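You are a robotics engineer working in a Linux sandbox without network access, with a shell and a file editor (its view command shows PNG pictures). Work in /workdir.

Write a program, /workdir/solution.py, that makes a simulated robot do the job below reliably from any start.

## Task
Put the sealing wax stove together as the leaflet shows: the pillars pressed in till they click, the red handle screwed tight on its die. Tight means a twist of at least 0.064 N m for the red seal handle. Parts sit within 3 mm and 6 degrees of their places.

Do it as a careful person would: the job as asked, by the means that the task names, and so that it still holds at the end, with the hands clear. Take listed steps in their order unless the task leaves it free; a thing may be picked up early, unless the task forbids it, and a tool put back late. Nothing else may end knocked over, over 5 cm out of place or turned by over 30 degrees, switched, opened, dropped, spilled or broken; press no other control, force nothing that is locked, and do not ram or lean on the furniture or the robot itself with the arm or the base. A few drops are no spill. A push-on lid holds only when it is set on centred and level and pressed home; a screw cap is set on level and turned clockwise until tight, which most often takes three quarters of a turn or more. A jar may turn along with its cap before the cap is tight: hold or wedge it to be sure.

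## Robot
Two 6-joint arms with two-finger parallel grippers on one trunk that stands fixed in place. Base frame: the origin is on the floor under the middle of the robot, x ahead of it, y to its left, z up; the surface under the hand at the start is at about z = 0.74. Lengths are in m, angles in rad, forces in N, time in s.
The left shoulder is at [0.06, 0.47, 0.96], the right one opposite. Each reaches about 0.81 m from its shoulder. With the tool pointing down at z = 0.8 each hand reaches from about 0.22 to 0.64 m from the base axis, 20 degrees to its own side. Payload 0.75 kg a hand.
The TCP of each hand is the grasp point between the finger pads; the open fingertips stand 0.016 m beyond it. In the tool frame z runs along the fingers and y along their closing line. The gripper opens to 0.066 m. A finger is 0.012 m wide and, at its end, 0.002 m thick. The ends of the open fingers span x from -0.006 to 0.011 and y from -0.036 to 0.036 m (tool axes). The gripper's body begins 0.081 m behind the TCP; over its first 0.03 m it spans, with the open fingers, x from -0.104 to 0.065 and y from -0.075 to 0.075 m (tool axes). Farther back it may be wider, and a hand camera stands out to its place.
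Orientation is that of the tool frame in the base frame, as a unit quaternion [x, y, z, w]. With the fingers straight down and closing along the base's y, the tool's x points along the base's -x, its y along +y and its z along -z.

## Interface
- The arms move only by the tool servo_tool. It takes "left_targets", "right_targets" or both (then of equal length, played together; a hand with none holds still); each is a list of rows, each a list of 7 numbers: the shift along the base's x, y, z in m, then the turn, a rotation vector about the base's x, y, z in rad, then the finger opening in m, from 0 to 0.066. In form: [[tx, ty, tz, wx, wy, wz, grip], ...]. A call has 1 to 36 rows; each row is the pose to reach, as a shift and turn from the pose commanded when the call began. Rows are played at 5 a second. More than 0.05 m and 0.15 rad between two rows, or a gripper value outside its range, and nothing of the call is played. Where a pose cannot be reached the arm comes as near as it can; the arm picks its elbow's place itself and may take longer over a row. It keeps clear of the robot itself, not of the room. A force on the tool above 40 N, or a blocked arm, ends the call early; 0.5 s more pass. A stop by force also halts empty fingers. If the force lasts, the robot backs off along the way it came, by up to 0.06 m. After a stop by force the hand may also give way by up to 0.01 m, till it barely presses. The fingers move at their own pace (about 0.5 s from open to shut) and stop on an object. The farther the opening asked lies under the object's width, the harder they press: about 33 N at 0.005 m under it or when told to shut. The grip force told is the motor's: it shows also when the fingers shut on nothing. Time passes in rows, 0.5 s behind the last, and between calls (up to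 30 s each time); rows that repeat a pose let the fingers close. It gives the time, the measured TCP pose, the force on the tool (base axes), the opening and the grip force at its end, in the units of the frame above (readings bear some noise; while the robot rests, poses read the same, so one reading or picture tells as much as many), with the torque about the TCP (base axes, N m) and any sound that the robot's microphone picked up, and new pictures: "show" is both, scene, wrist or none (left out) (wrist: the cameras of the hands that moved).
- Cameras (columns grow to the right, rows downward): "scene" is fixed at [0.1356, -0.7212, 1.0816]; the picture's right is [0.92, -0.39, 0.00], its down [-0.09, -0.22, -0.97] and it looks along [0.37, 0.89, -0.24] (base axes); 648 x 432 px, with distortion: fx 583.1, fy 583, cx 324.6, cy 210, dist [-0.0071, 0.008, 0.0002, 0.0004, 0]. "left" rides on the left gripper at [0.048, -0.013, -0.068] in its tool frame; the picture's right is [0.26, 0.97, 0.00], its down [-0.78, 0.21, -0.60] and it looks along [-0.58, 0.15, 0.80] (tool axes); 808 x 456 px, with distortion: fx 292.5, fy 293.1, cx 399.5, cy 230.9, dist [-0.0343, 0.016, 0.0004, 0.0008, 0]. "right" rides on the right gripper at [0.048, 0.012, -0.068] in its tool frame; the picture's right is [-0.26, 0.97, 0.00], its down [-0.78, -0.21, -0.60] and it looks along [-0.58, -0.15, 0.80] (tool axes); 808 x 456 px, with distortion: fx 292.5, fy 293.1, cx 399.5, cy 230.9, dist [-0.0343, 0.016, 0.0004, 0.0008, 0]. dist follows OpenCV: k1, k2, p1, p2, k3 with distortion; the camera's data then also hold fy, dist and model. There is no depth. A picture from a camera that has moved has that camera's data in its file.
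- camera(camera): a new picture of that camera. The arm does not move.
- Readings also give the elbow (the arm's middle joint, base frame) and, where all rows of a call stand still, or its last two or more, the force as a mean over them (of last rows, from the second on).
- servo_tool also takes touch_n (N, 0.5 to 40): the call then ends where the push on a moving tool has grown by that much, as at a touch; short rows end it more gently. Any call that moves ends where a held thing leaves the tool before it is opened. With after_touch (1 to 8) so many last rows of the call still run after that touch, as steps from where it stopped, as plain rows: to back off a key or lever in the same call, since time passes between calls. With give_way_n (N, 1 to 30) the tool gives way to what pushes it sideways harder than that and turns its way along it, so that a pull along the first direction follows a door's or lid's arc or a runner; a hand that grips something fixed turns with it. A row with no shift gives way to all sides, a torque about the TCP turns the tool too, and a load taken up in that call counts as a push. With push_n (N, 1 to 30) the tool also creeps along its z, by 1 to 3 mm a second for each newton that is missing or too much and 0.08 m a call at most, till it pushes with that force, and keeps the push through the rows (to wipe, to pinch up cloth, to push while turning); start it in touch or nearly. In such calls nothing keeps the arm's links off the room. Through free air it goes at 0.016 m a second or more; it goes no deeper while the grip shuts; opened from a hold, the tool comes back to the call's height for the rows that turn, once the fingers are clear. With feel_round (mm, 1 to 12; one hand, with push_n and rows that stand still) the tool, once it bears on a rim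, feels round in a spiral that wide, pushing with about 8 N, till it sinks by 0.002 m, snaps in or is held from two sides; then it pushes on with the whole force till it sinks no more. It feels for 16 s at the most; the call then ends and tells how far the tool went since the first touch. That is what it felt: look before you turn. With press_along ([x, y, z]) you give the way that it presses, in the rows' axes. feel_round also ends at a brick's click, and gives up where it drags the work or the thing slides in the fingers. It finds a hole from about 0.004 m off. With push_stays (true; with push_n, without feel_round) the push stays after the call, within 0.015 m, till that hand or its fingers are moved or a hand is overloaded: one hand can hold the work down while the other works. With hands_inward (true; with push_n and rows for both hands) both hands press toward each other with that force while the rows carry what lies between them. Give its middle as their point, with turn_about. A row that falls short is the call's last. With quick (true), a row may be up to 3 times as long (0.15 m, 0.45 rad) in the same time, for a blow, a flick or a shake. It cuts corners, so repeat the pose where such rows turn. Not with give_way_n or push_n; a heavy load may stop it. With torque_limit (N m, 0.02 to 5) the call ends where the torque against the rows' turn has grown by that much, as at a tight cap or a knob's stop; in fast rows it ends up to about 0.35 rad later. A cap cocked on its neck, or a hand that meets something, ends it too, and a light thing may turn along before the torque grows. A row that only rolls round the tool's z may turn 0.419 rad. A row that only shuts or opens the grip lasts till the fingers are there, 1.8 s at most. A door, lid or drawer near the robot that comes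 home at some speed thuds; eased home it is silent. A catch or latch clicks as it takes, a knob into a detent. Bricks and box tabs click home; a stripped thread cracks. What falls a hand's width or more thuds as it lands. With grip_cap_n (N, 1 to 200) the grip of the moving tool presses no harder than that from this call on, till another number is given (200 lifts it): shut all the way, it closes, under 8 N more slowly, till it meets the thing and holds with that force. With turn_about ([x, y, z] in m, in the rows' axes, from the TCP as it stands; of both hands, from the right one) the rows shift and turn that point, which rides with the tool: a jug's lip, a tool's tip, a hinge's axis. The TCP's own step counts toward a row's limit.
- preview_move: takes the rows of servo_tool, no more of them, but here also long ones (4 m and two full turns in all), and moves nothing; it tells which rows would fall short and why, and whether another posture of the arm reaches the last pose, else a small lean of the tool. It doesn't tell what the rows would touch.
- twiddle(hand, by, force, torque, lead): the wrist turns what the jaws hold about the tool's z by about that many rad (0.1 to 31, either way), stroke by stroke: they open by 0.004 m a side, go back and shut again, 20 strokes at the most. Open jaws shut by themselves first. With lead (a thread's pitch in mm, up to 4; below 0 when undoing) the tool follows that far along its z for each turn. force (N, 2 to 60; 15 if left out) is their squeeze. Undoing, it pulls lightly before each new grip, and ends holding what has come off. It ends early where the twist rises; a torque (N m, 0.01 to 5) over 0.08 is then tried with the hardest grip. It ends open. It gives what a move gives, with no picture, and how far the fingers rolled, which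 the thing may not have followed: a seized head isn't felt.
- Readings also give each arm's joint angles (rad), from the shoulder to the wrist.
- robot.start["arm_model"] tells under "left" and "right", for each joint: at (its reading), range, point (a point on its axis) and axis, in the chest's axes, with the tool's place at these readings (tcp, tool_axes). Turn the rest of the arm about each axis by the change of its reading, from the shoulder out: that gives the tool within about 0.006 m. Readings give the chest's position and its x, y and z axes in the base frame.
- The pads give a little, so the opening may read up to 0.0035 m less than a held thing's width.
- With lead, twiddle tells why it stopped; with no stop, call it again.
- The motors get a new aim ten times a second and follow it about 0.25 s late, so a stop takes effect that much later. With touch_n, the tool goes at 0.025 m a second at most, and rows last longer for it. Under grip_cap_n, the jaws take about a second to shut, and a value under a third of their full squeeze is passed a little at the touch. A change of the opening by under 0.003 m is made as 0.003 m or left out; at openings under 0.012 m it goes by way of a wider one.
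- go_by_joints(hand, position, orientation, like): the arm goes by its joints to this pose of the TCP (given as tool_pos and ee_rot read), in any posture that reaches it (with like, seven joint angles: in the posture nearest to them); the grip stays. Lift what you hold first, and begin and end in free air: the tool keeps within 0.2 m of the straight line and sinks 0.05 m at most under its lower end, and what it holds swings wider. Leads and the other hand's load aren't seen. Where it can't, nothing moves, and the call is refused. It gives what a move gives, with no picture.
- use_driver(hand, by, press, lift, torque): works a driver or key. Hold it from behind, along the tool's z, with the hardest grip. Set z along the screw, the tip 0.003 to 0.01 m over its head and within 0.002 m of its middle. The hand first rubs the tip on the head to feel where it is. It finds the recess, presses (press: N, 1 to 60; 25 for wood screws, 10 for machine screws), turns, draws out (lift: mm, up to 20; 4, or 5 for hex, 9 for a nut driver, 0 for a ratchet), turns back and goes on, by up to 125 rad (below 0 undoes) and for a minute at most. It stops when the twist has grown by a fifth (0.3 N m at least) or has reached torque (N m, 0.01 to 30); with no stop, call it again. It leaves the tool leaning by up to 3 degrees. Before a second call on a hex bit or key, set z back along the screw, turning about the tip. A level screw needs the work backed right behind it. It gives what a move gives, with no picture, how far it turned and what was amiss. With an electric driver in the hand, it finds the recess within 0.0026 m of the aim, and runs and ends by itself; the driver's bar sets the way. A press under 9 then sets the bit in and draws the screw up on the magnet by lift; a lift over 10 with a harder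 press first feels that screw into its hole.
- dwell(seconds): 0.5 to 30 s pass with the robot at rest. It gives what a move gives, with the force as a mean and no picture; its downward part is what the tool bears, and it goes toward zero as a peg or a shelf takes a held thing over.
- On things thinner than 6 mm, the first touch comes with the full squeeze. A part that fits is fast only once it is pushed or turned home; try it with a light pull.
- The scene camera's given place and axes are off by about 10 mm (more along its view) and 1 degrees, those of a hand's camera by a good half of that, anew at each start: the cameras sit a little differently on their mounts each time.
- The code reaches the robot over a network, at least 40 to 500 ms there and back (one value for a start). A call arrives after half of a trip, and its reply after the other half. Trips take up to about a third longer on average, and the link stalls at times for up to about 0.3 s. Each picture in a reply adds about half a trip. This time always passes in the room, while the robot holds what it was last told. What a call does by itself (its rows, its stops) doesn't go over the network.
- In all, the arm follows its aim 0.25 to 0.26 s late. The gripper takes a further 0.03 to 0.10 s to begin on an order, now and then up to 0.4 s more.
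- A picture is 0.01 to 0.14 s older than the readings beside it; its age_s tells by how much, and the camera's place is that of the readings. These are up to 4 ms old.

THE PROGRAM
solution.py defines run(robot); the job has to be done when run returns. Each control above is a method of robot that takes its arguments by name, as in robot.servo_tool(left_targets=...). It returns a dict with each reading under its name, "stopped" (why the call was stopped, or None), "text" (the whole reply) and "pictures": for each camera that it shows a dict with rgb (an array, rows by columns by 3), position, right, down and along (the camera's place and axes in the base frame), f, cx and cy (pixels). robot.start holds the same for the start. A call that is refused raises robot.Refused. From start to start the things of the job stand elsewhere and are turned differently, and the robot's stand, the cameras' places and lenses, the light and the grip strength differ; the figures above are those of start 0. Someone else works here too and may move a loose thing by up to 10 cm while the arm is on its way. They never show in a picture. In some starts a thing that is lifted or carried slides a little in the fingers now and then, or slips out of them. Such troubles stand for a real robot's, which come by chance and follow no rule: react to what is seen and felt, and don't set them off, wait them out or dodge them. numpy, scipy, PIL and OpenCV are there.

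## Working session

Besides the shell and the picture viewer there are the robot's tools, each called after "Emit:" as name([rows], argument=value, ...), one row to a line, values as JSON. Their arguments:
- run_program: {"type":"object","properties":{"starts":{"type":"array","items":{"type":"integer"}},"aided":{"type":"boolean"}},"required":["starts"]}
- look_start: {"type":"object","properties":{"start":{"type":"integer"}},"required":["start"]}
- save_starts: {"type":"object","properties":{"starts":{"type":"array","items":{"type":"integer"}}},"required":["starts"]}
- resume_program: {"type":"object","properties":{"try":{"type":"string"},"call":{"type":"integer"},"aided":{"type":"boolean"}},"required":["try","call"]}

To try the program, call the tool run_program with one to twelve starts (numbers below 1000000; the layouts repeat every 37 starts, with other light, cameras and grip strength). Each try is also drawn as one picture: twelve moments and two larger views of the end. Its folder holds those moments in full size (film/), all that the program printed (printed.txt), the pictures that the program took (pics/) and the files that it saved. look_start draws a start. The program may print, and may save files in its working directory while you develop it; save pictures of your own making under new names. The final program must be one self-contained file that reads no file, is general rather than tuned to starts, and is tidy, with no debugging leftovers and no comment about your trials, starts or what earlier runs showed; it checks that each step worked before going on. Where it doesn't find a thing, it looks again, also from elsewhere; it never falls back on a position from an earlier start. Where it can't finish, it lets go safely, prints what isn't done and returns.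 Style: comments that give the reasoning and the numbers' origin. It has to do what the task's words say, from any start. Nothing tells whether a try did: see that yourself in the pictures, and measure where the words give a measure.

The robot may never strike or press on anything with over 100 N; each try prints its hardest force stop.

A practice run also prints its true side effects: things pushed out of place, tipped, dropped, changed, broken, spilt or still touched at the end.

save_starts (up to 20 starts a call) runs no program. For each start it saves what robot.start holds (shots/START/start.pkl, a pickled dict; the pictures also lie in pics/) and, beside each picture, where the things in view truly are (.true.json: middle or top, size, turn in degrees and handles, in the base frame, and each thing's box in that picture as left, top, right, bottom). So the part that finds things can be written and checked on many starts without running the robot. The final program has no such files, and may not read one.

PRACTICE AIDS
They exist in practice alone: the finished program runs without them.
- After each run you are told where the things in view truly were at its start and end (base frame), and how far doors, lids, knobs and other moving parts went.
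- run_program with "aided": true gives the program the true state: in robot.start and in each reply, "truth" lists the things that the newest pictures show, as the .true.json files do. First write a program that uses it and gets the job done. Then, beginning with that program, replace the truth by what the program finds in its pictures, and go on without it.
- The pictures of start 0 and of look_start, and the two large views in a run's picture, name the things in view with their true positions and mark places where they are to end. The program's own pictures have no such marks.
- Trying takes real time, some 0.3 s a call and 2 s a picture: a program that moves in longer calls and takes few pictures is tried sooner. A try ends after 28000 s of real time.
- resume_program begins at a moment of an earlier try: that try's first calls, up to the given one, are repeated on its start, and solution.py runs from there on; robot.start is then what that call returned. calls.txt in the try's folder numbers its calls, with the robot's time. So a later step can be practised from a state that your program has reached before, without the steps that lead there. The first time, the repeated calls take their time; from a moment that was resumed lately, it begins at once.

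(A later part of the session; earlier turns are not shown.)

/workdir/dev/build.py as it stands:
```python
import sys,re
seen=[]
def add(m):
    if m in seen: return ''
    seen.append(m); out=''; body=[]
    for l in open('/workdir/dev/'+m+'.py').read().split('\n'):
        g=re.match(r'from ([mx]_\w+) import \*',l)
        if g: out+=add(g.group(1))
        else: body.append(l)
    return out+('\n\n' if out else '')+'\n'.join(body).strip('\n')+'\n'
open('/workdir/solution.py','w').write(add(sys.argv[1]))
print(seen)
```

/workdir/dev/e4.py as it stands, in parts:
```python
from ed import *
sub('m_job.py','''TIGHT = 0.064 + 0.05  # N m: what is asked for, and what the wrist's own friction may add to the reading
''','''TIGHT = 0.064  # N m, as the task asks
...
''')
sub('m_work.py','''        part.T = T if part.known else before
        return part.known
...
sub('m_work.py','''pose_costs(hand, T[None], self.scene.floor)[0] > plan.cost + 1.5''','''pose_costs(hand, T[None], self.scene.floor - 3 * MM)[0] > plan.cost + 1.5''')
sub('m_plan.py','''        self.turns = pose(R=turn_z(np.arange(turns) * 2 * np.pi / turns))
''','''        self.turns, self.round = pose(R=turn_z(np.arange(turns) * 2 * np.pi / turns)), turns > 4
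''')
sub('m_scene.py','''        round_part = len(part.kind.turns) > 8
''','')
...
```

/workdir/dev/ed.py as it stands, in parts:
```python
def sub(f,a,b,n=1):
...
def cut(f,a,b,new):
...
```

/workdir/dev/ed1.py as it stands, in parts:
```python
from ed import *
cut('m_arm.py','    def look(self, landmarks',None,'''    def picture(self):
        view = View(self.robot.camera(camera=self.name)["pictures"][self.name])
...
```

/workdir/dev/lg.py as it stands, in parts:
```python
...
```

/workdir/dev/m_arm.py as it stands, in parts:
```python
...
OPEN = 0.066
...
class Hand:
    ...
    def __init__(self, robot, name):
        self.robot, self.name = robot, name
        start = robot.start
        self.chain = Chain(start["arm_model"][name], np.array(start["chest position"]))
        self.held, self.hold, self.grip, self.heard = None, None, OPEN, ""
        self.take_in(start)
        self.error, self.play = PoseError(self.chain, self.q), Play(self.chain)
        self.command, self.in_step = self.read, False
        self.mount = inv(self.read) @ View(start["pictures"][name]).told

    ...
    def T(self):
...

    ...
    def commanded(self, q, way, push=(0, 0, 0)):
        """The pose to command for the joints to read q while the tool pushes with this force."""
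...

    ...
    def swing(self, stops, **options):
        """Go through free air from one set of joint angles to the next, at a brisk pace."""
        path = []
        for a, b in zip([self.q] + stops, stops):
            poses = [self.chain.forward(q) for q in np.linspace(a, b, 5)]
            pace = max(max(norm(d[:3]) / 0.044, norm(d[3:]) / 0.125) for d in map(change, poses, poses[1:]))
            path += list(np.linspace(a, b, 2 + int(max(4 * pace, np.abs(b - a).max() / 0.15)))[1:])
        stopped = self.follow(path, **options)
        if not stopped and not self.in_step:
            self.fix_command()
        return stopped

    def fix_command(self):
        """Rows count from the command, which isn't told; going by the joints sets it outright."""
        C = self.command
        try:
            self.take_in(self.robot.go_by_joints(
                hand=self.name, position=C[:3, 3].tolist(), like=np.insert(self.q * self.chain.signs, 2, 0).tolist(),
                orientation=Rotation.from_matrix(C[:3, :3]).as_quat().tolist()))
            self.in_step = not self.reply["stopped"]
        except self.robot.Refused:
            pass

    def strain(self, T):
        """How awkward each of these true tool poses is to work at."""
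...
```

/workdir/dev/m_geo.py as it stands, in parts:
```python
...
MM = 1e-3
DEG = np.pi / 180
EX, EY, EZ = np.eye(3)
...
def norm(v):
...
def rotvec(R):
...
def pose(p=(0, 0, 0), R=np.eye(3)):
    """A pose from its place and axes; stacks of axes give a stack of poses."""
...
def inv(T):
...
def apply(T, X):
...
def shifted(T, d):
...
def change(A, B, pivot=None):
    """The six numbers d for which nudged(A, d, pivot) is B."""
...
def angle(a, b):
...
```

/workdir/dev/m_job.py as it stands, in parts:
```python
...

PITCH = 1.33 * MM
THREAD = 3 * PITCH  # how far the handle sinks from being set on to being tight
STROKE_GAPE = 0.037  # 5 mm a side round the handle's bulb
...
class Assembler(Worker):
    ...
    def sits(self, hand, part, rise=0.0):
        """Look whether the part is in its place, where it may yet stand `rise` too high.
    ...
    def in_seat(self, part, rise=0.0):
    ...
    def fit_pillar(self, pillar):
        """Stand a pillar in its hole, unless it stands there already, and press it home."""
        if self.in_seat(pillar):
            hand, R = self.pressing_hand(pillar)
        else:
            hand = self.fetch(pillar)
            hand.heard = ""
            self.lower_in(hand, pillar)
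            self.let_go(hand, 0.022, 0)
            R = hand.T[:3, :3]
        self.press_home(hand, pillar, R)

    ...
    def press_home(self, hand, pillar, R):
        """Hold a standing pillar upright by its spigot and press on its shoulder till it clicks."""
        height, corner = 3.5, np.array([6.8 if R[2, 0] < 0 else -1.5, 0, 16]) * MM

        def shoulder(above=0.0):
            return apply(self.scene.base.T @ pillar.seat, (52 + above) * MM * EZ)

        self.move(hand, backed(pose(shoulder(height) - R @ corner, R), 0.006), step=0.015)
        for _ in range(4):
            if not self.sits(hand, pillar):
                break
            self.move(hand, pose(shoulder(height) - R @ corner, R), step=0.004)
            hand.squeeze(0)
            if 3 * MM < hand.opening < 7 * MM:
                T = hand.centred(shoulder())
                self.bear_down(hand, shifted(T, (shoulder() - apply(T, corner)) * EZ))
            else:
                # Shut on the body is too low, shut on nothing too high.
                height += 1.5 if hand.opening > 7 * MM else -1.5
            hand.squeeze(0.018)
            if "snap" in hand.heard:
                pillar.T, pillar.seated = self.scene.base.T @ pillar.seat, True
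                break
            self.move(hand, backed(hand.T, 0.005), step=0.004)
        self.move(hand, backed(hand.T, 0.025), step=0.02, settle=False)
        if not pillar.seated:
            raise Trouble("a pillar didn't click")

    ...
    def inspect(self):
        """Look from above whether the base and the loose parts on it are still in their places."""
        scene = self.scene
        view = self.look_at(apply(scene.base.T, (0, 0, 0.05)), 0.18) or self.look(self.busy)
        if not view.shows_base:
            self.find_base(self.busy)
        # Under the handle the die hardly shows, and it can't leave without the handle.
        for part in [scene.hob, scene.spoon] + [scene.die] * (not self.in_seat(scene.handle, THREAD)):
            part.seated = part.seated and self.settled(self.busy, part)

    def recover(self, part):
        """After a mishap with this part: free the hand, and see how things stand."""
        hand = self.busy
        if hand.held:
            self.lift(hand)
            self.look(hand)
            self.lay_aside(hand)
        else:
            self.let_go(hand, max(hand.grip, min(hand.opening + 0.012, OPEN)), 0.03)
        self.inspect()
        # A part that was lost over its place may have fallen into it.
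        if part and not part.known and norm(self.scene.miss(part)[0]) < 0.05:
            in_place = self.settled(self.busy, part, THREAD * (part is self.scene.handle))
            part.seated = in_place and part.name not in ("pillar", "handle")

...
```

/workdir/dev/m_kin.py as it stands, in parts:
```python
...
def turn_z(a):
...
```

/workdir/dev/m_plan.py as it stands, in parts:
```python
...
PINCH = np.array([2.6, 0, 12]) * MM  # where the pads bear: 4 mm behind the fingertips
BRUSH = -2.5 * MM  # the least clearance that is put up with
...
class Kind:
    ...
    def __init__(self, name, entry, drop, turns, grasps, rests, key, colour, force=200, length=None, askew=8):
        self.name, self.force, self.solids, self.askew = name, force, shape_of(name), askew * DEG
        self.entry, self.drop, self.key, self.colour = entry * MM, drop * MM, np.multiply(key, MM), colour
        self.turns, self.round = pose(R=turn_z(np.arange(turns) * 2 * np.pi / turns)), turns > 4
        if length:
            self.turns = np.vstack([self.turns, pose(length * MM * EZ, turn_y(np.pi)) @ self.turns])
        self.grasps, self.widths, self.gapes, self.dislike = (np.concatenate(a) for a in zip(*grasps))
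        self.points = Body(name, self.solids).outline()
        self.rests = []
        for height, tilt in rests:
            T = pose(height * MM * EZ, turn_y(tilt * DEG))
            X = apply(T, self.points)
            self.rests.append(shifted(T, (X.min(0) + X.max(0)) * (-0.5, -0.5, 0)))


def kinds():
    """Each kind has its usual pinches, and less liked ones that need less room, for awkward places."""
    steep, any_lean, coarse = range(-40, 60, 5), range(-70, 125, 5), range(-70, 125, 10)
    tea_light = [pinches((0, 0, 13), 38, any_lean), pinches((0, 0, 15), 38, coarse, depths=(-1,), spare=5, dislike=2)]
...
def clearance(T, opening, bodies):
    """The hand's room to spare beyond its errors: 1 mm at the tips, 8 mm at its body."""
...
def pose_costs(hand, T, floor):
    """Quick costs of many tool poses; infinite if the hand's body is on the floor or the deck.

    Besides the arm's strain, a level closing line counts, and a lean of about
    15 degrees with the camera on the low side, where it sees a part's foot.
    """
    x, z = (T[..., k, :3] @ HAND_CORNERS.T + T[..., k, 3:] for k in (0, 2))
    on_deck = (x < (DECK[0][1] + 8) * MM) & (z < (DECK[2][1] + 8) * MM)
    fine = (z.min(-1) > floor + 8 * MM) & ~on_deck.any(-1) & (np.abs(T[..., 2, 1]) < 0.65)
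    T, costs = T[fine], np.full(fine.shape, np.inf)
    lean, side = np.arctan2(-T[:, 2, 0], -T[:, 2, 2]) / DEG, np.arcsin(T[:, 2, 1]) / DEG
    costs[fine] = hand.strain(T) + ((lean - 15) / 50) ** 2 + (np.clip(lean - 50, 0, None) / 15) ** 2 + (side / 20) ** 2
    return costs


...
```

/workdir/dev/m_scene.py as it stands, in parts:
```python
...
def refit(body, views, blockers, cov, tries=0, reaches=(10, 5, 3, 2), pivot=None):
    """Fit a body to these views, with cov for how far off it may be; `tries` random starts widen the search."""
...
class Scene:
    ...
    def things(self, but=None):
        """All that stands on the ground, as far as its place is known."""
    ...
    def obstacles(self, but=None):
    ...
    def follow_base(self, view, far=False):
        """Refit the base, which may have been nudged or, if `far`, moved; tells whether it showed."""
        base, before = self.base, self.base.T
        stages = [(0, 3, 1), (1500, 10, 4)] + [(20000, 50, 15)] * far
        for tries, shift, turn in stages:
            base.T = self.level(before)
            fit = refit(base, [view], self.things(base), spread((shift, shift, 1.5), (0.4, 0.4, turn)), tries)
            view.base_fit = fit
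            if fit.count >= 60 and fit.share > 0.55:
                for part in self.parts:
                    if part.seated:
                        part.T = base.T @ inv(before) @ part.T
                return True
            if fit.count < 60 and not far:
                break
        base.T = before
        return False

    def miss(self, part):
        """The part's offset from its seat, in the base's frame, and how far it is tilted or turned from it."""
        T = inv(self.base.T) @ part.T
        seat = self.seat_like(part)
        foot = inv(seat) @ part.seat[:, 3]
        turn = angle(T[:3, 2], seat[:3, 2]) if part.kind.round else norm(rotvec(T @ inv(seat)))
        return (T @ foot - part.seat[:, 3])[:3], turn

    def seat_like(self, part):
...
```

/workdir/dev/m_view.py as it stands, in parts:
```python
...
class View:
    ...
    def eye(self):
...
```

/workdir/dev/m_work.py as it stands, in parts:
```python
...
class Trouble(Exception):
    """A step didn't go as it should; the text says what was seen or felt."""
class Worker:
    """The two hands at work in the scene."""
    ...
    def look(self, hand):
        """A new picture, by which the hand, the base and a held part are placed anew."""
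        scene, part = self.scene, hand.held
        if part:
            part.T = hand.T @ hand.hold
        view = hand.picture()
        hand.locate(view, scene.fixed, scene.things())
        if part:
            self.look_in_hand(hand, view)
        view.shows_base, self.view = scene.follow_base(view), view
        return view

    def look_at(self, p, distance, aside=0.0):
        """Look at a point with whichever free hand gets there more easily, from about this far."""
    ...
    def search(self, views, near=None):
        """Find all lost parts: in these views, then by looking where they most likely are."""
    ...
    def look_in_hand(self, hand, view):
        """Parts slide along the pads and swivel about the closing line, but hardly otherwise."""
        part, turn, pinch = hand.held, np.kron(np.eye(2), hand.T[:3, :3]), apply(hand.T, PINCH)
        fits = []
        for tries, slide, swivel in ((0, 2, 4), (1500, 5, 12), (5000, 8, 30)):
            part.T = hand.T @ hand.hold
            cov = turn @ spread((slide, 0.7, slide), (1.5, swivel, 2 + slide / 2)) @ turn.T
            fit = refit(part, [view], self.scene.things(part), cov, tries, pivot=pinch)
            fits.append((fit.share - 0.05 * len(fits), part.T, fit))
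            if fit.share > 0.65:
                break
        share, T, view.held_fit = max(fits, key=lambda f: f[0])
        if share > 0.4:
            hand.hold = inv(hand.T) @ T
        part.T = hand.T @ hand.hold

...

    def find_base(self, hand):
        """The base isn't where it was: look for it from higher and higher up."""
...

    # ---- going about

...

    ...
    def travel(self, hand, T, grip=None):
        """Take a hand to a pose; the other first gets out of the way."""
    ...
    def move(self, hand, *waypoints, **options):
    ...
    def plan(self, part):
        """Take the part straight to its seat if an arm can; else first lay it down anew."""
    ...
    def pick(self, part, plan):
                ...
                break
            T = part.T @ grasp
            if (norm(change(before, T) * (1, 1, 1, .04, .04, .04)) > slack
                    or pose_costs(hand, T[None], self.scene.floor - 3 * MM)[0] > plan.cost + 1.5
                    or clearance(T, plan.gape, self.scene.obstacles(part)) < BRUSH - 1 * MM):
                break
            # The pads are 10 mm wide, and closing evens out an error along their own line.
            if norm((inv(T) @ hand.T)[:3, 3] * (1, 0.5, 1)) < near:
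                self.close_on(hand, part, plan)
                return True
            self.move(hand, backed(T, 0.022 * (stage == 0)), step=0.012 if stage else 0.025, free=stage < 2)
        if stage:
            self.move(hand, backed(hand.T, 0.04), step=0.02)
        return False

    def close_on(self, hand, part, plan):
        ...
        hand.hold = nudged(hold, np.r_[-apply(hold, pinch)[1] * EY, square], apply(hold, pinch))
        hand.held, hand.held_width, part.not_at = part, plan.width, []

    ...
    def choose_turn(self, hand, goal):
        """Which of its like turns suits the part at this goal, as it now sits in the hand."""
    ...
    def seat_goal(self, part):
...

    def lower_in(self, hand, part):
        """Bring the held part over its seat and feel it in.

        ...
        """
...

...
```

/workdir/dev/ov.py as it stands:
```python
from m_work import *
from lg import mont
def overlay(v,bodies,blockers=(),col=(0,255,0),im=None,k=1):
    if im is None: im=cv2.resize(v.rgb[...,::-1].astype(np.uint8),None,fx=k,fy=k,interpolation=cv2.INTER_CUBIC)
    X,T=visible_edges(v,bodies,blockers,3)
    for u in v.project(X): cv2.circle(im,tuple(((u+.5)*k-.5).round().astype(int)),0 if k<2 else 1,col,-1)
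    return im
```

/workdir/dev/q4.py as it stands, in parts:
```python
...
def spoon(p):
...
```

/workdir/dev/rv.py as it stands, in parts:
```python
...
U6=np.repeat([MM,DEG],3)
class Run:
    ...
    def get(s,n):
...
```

```bash
cd /workdir/runs && awk '$1>=158 && $1<=173' 018_start8/log.txt | grep -E "move|!!" | cut -c1-150;  cd ../dev; python - <<'EOF'
from rv import *
R=Run('018_start8')
for n in (160,172): print(R.rec[n][2]['text'][:700]); print(len(R.rec[n][1]['right_targets']))
print(R.rec[0][2]['arm_model']['right']['range'])
import glob
for d in sorted(glob.glob('/workdir/runs/01[5-8]_*')):
    R=Run(d.split('/')[-1])
    for n,r in enumerate(R.rec):
        t=r[2].get('text','')
        if 'out of reach' in t and not (d.endswith('018_start8') and n>160): print(d[-12:],n,[l for l in t.split('\n') if 'out of reach' in l][0][:260])
EOF
```

```text
158    sight hob True 502/0.69 moved [ 0.8 -0.4 -0.1 -0.   0.5  0. ] at [ 1. 50. 64.] t0 miss [ 0.7 -0.4  0.2] 0.4 true [ 1. 50. 65.] t0 y-90.0
159 move l t181 off [ 1.9 -0.1 -0.1 -0.  -0.2 -0.2] F [3.5, -2.6, 2.4] g66.0 q [-0.6 -0.4  2.2  0.   1.2  0. ]
160    !! None None OUT OF REACH
160 move r t185 off [ 2.8 -2.2 11.9  1.5  2.   2.4] F [3.6, 6.1, 2.3] g30.0 q [ 1.   1.2  0.4 -0.5  2.1  2.2]
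161    sight spoon True 409/0.69 moved [ 0.1 -0.4 -2.2  2.5 -2.5  0.3] at [-104. -232.   11.] t0 true [-104. -231.   11.] t0 y102.0
162 move r t187 off [ 2.5  0.6  5.   0.7 -0.6 -0.1] F [7.3, 11.9, -2.5] g30.0 q [ 1.   1.1  0.9 -0.5  1.8  2.4]
163    sight spoon True 490/0.66 moved [-0.1  1.4  0.5  0.4  0.1 -0.2] at [-104. -231.   12.] t0 true [-104. -231.   11.] t0 y102.0
164 move r t189 off [ 1.4  1.2  4.9  0.7 -0.9 -0.2] F [1.9, 2.0, -3.7] g30.0 q [ 1.   1.1  1.  -0.5  1.7  2.4]
165    sight spoon True 481/0.70 moved [ 0.2 -0.2  0.1 -0.1  0.1  0. ] at [-104. -231.   12.] t0 true [-104. -231.   11.] t0 y102.0
166 move r t192 off [ 0.5  0.5  5.7  0.5 -0.5 -0.2] F [0.3, 2.0, -1.5] g30.0 q [ 1.   1.1  0.9 -0.5  1.7  2.4]
167    sight spoon True 477/0.68 moved [-0.1 -0.  -0.1  0.   0.4 -0. ] at [-104. -231.   12.] t0 true [-104. -231.   11.] t0 y102.0
168 move r t194 off [ 1.   1.2  6.5  0.7 -0.7 -0. ] F [4.0, 6.4, -2.0] g30.0 q [ 1.   1.1  0.9 -0.5  1.7  2.4]
169    sight spoon True 487/0.69 moved [ 0.   0.2  0.2  0.  -0.2 -0. ] at [-104. -230.   12.] t0 true [-104. -231.   11.] t0 y102.0
170 move r t196 off [ 1.9  1.9  6.4  0.8 -0.8 -0.1] F [3.0, 5.6, -1.1] g30.0 q [ 1.   1.1  0.9 -0.5  1.7  2.4]
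171 move r t197 off [-0.4  0.9  5.   0.5 -0.5  0.1] F [-5.0, -5.5, -1.1] g30.0 q [ 1.   1.1  0.8 -0.5  1.8  2.4]
172    !! None None OUT OF REACH
172 move r t199 off [ 5.4 -2.9  4.7  2.  -0.8  0.3] F [-7.3, -12.8, 3.0] g30.0 q [ 1.   1.2  0.5 -0.5  2.   2.3]
173    sight spoon True 417/0.67 moved [ 0.  -0.8 -0.3 -0.1 -0.4  0.2] at [-104. -231.   11.] t0 true [-104. -231.   11.] t0 y102.0
time: 185.4
left_tool_pos: [0.2614, 0.347, 0.9903]
left_ee_rot: [0.306, 0.951, -0.002, 0.05]
left_contact_force: [2.9, -2.6, 2.0]
left_torque: [0.19, 0.19, -0.01]
left_grip_width: 0.066
left_finger_force: 0.1
left_joint angles: [0.565, -0.447, 0.0, 2.243, -0.023, 1.248, -0.052]
left_elbow: [-0.0042, 0.511, 1.256]
right_tool_pos: [0.3956, -0.0981, 0.8365]
right_ee_rot: [0.561, 0.745, -0.272, 0.236]
right_contact_force: [3.6, 6.1, 2.3]
right_torque: [-0.17, 0.27, -0.15]
right_grip_width: 0.03
right_finger_force: 0.0
right_joint angles: [0.998, 1.229, 0.0, 0.408, -0.478, 2.08, 2.176]
right_elbow: [0.224, -0.216, 1.004]
right hand out of reach, approached as far as the arm can: row 19 (row 19: j
22
time: 198.7
left_tool_pos: [0.2613, 0.3473, 0.9902]
left_ee_rot: [0.306, 0.951, -0.002, 0.05]
left_contact_force: [1.9, -1.0, -0.3]
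left_torque: [0.08, 0.0, 0.0]
left_grip_width: 0.066
left_finger_force: 0.0
left_joint angles: [0.564, -0.447, 0.0, 2.244, -0.021, 1.248, -0.054]
left_elbow: [-0.0042, 0.511, 1.256]
right_tool_pos: [0.3966, -0.0959, 0.8289]
right_ee_rot: [0.58, 0.721, -0.252, 0.284]
right_contact_force: [-7.3, -12.8, 3.0]
right_torque: [0.19, 0.06, 0.06]
right_grip_width: 0.03
right_finger_force: 0.0
right_joint angles: [1.023, 1.225, 0.0, 0.461, -0.541, 2.03, 2.278]
right_elbow: [0.218, -0.2121, 1.0059]
right hand out of reach, approached as far as the arm can: row 4 (row 4: jo
7
[[-3.05433, 3.05433], [-1.81514, 1.22173], [0.0, 0.0], [0.03491, 3.10669], [-3.05433, 3.05433], [-1.8326, 2.19911], [-3.05433, 3.05433]]
/016_start35 209 right hand out of reach, approached as far as the arm can: row 1 (row 1: joint 2 at its end (1 is at the shoulder); short by 0.01 m and 0.017 rad)
/016_start35 211 right hand out of reach, approached as far as the arm can: row 1 (row 1: joint 2 at its end (1 is at the shoulder); short by 0.005 m and 0.0 rad)
/016_start35 213 right hand out of reach, approached as far as the arm can: row 2 (row 2: joint 2 at its end (1 is at the shoulder); short by 0.009 m and 0.017 rad)
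s/018_start8 160 right hand out of reach, approached as far as the arm can: row 19 (row 19: joint 2 at its end (1 is at the shoulder); short by 0.011 m and 0.07 rad)
```

```bash
cd /workdir/dev && cat > z2.py <<'EOF'
import sys,glob,re,collections
out=collections.defaultdict(list)
for f in sorted(sum((glob.glob('/workdir/runs/%s/log.txt'%a) for a in sys.argv[1:]),[])):
    part=None;n=0
    for l in open(f):
        if 'STEP' in l:
            if part: out[part].append(n)
            part=l.split('STEP')[1].split(' t ')[0].strip();n=0
        m=re.search(r'held .* miss \[([^\]]*)\]',l)
        if m:
            x,y,z=map(float,m.group(1).split())
            if abs(x)<12 and abs(y)<12 and z<22: n+=1
    out[part].append(n)
for k,v in out.items(): print(k,' '.join(str(max(a-1,0)) for a in v))
EOF
python z2.py '016_*' '017_*' '018_*'; grep -h "False" ../runs/01[5-8]_*/log.txt | grep -v "sight spoon False .* at \[2" | cut -c1-140 | head -20
```

```text
tea light 1 1 2 1 1 1 2 1 1 1 1 2 3 1 1 1 1
pillar 2 1 2 2 1 2 4 2 1 1 1 2 2 1 3 2 1 2 1 2 1 3 5 2 1 1 1 1 1 1 1 1 1 2 1 1 1 1 4 1 2 1 1 1 1 2 3 2 1 1 3 2 2 1 2 1 1 2 2 2 1 1 2 1 2
hob 1 2 1 1 1 1 1 1 1 1 1 1 1 1 1 1
spoon 1 1 1 1 1 1 1 1 1 1 1 1 2 1 3 0 0 0 0 0 0 0 2 0 1
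die 1 1 0 0 1 0 1 1 1 1 1 4 2 1 1 1 1 1
handle 2 8 8 8 2 3 0 0 0 0 0 0 0 0 1 1 0 1 0 1 1 1 0 1 1 1 2 1
197    sight spoon False 355/0.39 moved [0. 0. 0. 0. 0. 0.] at [-1.  7. 69.] t0 miss [-0.1 -0.1  0.2] 0.1 true [-3.  8. 69.] t17 y-90.0
286    sight handle False 189/0.39 moved [-0. -0.  0.  0.  0.  0.] at [ -78. -266.   14.] t84 true [ -75. -267.   13.] t88 y111.0
247    sight handle False 265/0.42 moved [ 0.  0. -0.  0.  0.  0.] at [-26. -68.  60.] t0 miss [ 0.2  0.  -0.3] 0.1 true [-26. -69.  64.] t0
440    sight spoon False 352/0.29 moved [ 0.  -0.1  0.   0.1 -0.   0. ] at [-1.  7. 68.] t0 miss [ 0. -0.  0.] 0.0 true [-7.  1. 72.] t10 y-
449    sight spoon False 377/0.26 moved [-0.  0.  0.  0.  0.  0.] at [-1.  7. 68.] t0 miss [-0.  0. -0.] 0.0 true [-7.  1. 72.] t10 y-73.0
215    sight die False 169/0.42 moved [-0.  0. -0.  0.  0.  0.] at [-158.  -74.   20.] t78 true [-162.  -80.   13.] t0 y53.0
182    sight die False 129/0.12 moved [ 0. -0. -0.  0.  0.  0.] at [ 119. -292.   10.] t20 true [ 146. -354.    7.] t0 y-89.0
217    sight die False 189/0.16 moved [0. 0. 0. 0. 0. 0.] at [ -46. -198.   14.] t3 true [ -67. -265.   13.] t0 y4.0
206    sight spoon False 380/0.23 moved [0. 0. 0. 0. 0. 0.] at [15. -2. 69.] t1 miss [ 0.  0. -0.] 0.0 true [17. -6. 53.] t36 y-88.0
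```

```bash
cd /workdir/dev && cat > e5.py <<'EOF'
from ed import *
# in-hand roll of the spoon
sub('m_work.py','''        """Parts slide along the pads and swivel about the closing line, but hardly otherwise."""
        part, turn, pinch = hand.held, np.kron(np.eye(2), hand.T[:3, :3]), apply(hand.T, PINCH)
        fits = []
''','''        """Parts slide along the pads and swivel about the closing line; the spoon also rolls about its stem."""
        part, turn, pinch = hand.held, np.kron(np.eye(2), hand.T[:3, :3]), apply(hand.T, PINCH)
        stem, fits = np.r_[0, 0, 0, part.T[:3, 0]] * (part is self.scene.spoon), []
''')
sub('m_work.py','''            fit = refit(part, [view], self.scene.things(part), cov, tries, pivot=pinch)
''','''            cov += (swivel * DEG) ** 2 * np.outer(stem, stem)
            fit = refit(part, [view], self.scene.things(part), cov, tries, pivot=pinch)
''')
# base
cut('m_work.py','    def find_base(self, hand):','    # ---- going about','''    def find_base(self):
        """The base isn't where it was: look for it from farther off."""
        for distance, aside in ((0.25, 0), (0.35, 0), (0.3, 0.5), (0.3, -0.5)):
            view = self.look_at(self.scene.base.middle, distance, aside)
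            if view and self.scene.follow_base(view, far=True):
                return
        raise Trouble("the base is not to be found")

''')
sub('m_job.py','self.find_base(self.busy)','self.find_base()')
sub('m_job.py','if not view.shows_base:','if view.misses_base:')
sub('m_work.py','view.shows_base, self.view = scene.follow_base(view), view','view.misses_base, self.view = not scene.follow_base(view), view')
sub('m_scene.py','''tells whether it showed."""''','''False if it isn't there."""''')
sub('m_scene.py','''            if fit.count < 60 and not far:
                break
''','''            if fit.count < 60 and not far:
                # Too little of it shows to tell.
                base.T = before
                return True
''')
# symmetric turn measure
sub('m_plan.py','''            self.rests.append(shifted(T, (X.min(0) + X.max(0)) * (-0.5, -0.5, 0)))
''','''            self.rests.append(shifted(T, (X.min(0) + X.max(0)) * (-0.5, -0.5, 0)))

    def turn_between(self, A, B):
        """The angle between two poses of such a part, not counting a round one's turn about its axis."""
        return angle(A[:3, 2], B[:3, 2]) if self.round else norm(rotvec(A @ inv(B)))
''')
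sub('m_scene.py','''        turn = angle(T[:3, 2], seat[:3, 2]) if part.kind.round else norm(rotvec(T @ inv(seat)))
        return (T @ foot - part.seat[:, 3])[:3], turn
''','''        return (T @ foot - part.seat[:, 3])[:3], part.kind.turn_between(T, seat)
''')
cut('m_work.py','    def lower_in(self, hand, part):',None,'''    def come_over(self, hand, part):
        """Bring the held part square over its seat, 25 mm above its fit; gives the seat in the turn that suits."""
        kind, base = part.kind, self.scene.base
        for _ in range(4):
            if kind.turn_between(hand.hold, hand.first_hold) > 2.5 * kind.askew:
                raise Trouble("the %s has swivelled too far in the fingers" % part.name)
            seat = part.seat @ self.choose_turn(hand, self.seat_goal(part))
            above = shifted(seat, (kind.entry + 25 * MM) * EZ)
            self.travel(hand, base.T @ above @ inv(hand.hold))
            if self.look(hand).misses_base:
                self.find_base()
            elif norm((base.T @ above - part.T)[:3, 3]) < 0.01 and kind.turn_between(base.T @ above, part.T) < 5 * DEG:
                return seat
        raise Trouble("the %s can't be brought over its place" % part.name)

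    def lower_in(self, hand, part):
        """Bring the held part over its seat and feel it in.

        The arm lands a millimetre or so off, about the play of these fits.  A
        part that lands on the rim tells by how much, and the next try aims off by that.
        In case the pictures mislead, the later tries spiral out to 3 mm.
        """
        kind, scene, aim, lag, seat = part.kind, self.scene, np.zeros(3), np.zeros(3), None

        def over(height):
            return scene.base.T @ shifted(seat, aim + (kind.entry + height * MM) * EZ) @ inv(hand.hold)

        for k in range(-1, 11):
            if seat is None:
                seat = self.come_over(hand, part)
                self.move(hand, over(5), step=0.01)
                self.look(hand)
            if scene.miss(part)[1] < 6 * DEG:
                if clearance(over(-4.5), hand.opening, scene.obstacles(part)) < BRUSH:
                    raise Trouble("the %s has slid too far in the fingers" % part.name)
                self.move(hand, over(3), over(-4.5), step=0.003, free=False)
                self.look(hand)
            off, turn = scene.miss(part)
            if turn >= 6 * DEG:
                # Setting it straight down here would drag it over the stove.
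                self.move(hand, shifted(hand.T, 0.025 * EZ), step=0.01, settle=False)
                seat = None
            elif off[2] < kind.entry - 2 * MM and norm(off[:2]) < 3.5 * MM:
                if off[2] > kind.drop + 1.5 * MM:
                    self.move(hand, over((kind.drop - kind.entry) / MM), step=0.003, free=False)
                return
            else:
                # Steps of the golden angle cover a disc evenly.
                lag += 0.7 * (off - aim - lag) * (1, 1, 0)
                aim = np.clip(np.sqrt(max(k, 0)) * MM * turn_z(2.4 * k) @ EX - lag, -5 * MM, 5 * MM)
        raise Trouble("the %s didn't go into its place" % part.name)
''')
sub('m_work.py','''        hand.held, hand.held_width, part.not_at = part, plan.width, []''','''        hand.held, hand.held_width, hand.first_hold, part.not_at = part, plan.width, hand.hold, []''')
# pillar that stands but hasn't clicked
sub('m_job.py','''        if self.in_seat(pillar):''','''        if self.in_seat(pillar, CLICK):''')
sub('m_job.py','''            if not self.sits(hand, pillar):''','''            if not self.sits(hand, pillar, CLICK):''')
sub('m_job.py','''PITCH = 1.33 * MM
''','''CLICK = 1.5 * MM  # how far a standing pillar sinks as it clicks
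PITCH = 1.33 * MM
''')
# command after a pose out of reach
sub('m_arm.py','''        if not stopped and not self.in_step:
            self.fix_command()
''','''        if not self.in_step and not self.reply["stopped"]:
            self.fix_command(self.commanded(self.q, np.zeros(6)) if stopped else self.command)
''')
sub('m_arm.py','''    def fix_command(self):''','''    def fix_command(self, C):''')
sub('m_arm.py','''        C = self.command
''','')
sub('m_arm.py','''            self.in_step = not self.reply["stopped"]''','''            self.command, self.in_step = C, not self.reply["stopped"]''')
# approach in reach, and memory of bad poses
sub('m_plan.py','''    costs[fine] = hand.strain(T) + ((lean - 15) / 50) ** 2 + (np.clip(lean - 50, 0, None) / 15) ** 2 + (side / 20) ** 2
    return costs
''','''    cost = hand.strain(T) + ((lean - 15) / 50) ** 2 + (np.clip(lean - 50, 0, None) / 15) ** 2 + (side / 20) ** 2
    # The way in has to be within reach too, and a pose near one that went wrong is liked less.
    cost += np.minimum(hand.strain(T @ pose(-0.05 * EZ)), 6) / 3
    for bad in hand.bad_poses:
        cost += np.abs((T - bad) * (1, 1, 1, 10)).max((1, 2)) < 0.25
    costs[fine] = cost
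    return costs
''')
sub('m_arm.py','''        self.held, self.hold, self.grip, self.heard = None, None, OPEN, ""
''','''        self.held, self.hold, self.first_hold, self.held_width = None, None, None, None
        self.grip, self.heard, self.bad_poses = OPEN, "", []
''')
sub('m_job.py','''        hand = self.busy
        if hand.held:
''','''        hand = self.busy
        hand.bad_poses.append(hand.T)
        if hand.held:
''')
cut('m_work.py','''            T = part.T @ grasp
            if (norm(change''','''            # The pads are 10 mm wide''','''            T = part.T @ grasp
            if norm(change(before, T) * (1, 1, 1, .04, .04, .04)) > slack:
                break
            if (pose_costs(hand, T[None], self.scene.floor - 3 * MM)[0] > plan.cost + 1.5
                    or clearance(T, plan.gape, self.scene.obstacles(part)) < BRUSH - 1 * MM):
                hand.bad_poses.append(T)
                break
''')
sub('m_work.py','''free=stage < 2)
        if stage:
''','''free=stage < 2)
        else:
            hand.bad_poses.append(T)
        if stage:
''')
EOF
cat ed.py; python e5.py; cat > z3.py <<'EOF'
from rv import *
import sys
R=Run('018_start19')
class H: pass
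w=Worker.__new__(Worker)
hold=None
for n in (187,190,192,194,196):
    v,sc=R.get(n); w.scene=sc; h=H(); h.T=v.tool; h.held=sc.spoon
    if hold is None:
        hold=first=inv(v.tool)@sc.spoon.T; continue
    h.hold=hold; sc.spoon.T=h.T@hold; w.look_in_hand(h,v)
    t=[t for t in v.truth if 'spoon' in t['name']][0]
    print(n,'%.2f'%v.held_fit.share,change(first,h.hold,PINCH)/U6,'tilt %.0f true'%(angle(sc.spoon.T[:3,2],EZ)/DEG),t['tilt']); hold=h.hold
EOF
python z3.py
```

```text
def sub(f,a,b,n=1):
    s=open(f).read(); assert s.count(a)==n,(f,a,s.count(a)); open(f,'w').write(s.replace(a,b))
def cut(f,a,b,new):
    s=open(f).read(); i=s.index(a); j=s.index(b,i) if b else len(s); open(f,'w').write(s[:i]+new+s[j:])
190 0.69 [ 0.8 -1.   1.4 -9.5 -6.3  3.3] tilt 11 true 12
192 0.70 [  1.   -0.9   2.7 -21.8  -6.2   6.4] tilt 17 true 18
194 0.68 [  0.9  -1.    2.7 -22.6  -6.    6.6] tilt 13 true 13
196 0.69 [  0.6  -0.7   2.2 -19.2  13.1   9.7] tilt 19 true 19
```

```bash
cd /workdir/dev && python - <<'EOF'
from ed import *
sub('m_scene.py','if fit.count < 60 and not far:','if fit.count < 60 and not (far or tries):')
EOF
python build.py x_job
```

```text
['x_job', 'm_job', 'm_work', 'm_scene', 'm_plan', 'm_find', 'm_arm', 'm_kin', 'm_fit', 'm_model', 'm_view', 'm_geo']
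```

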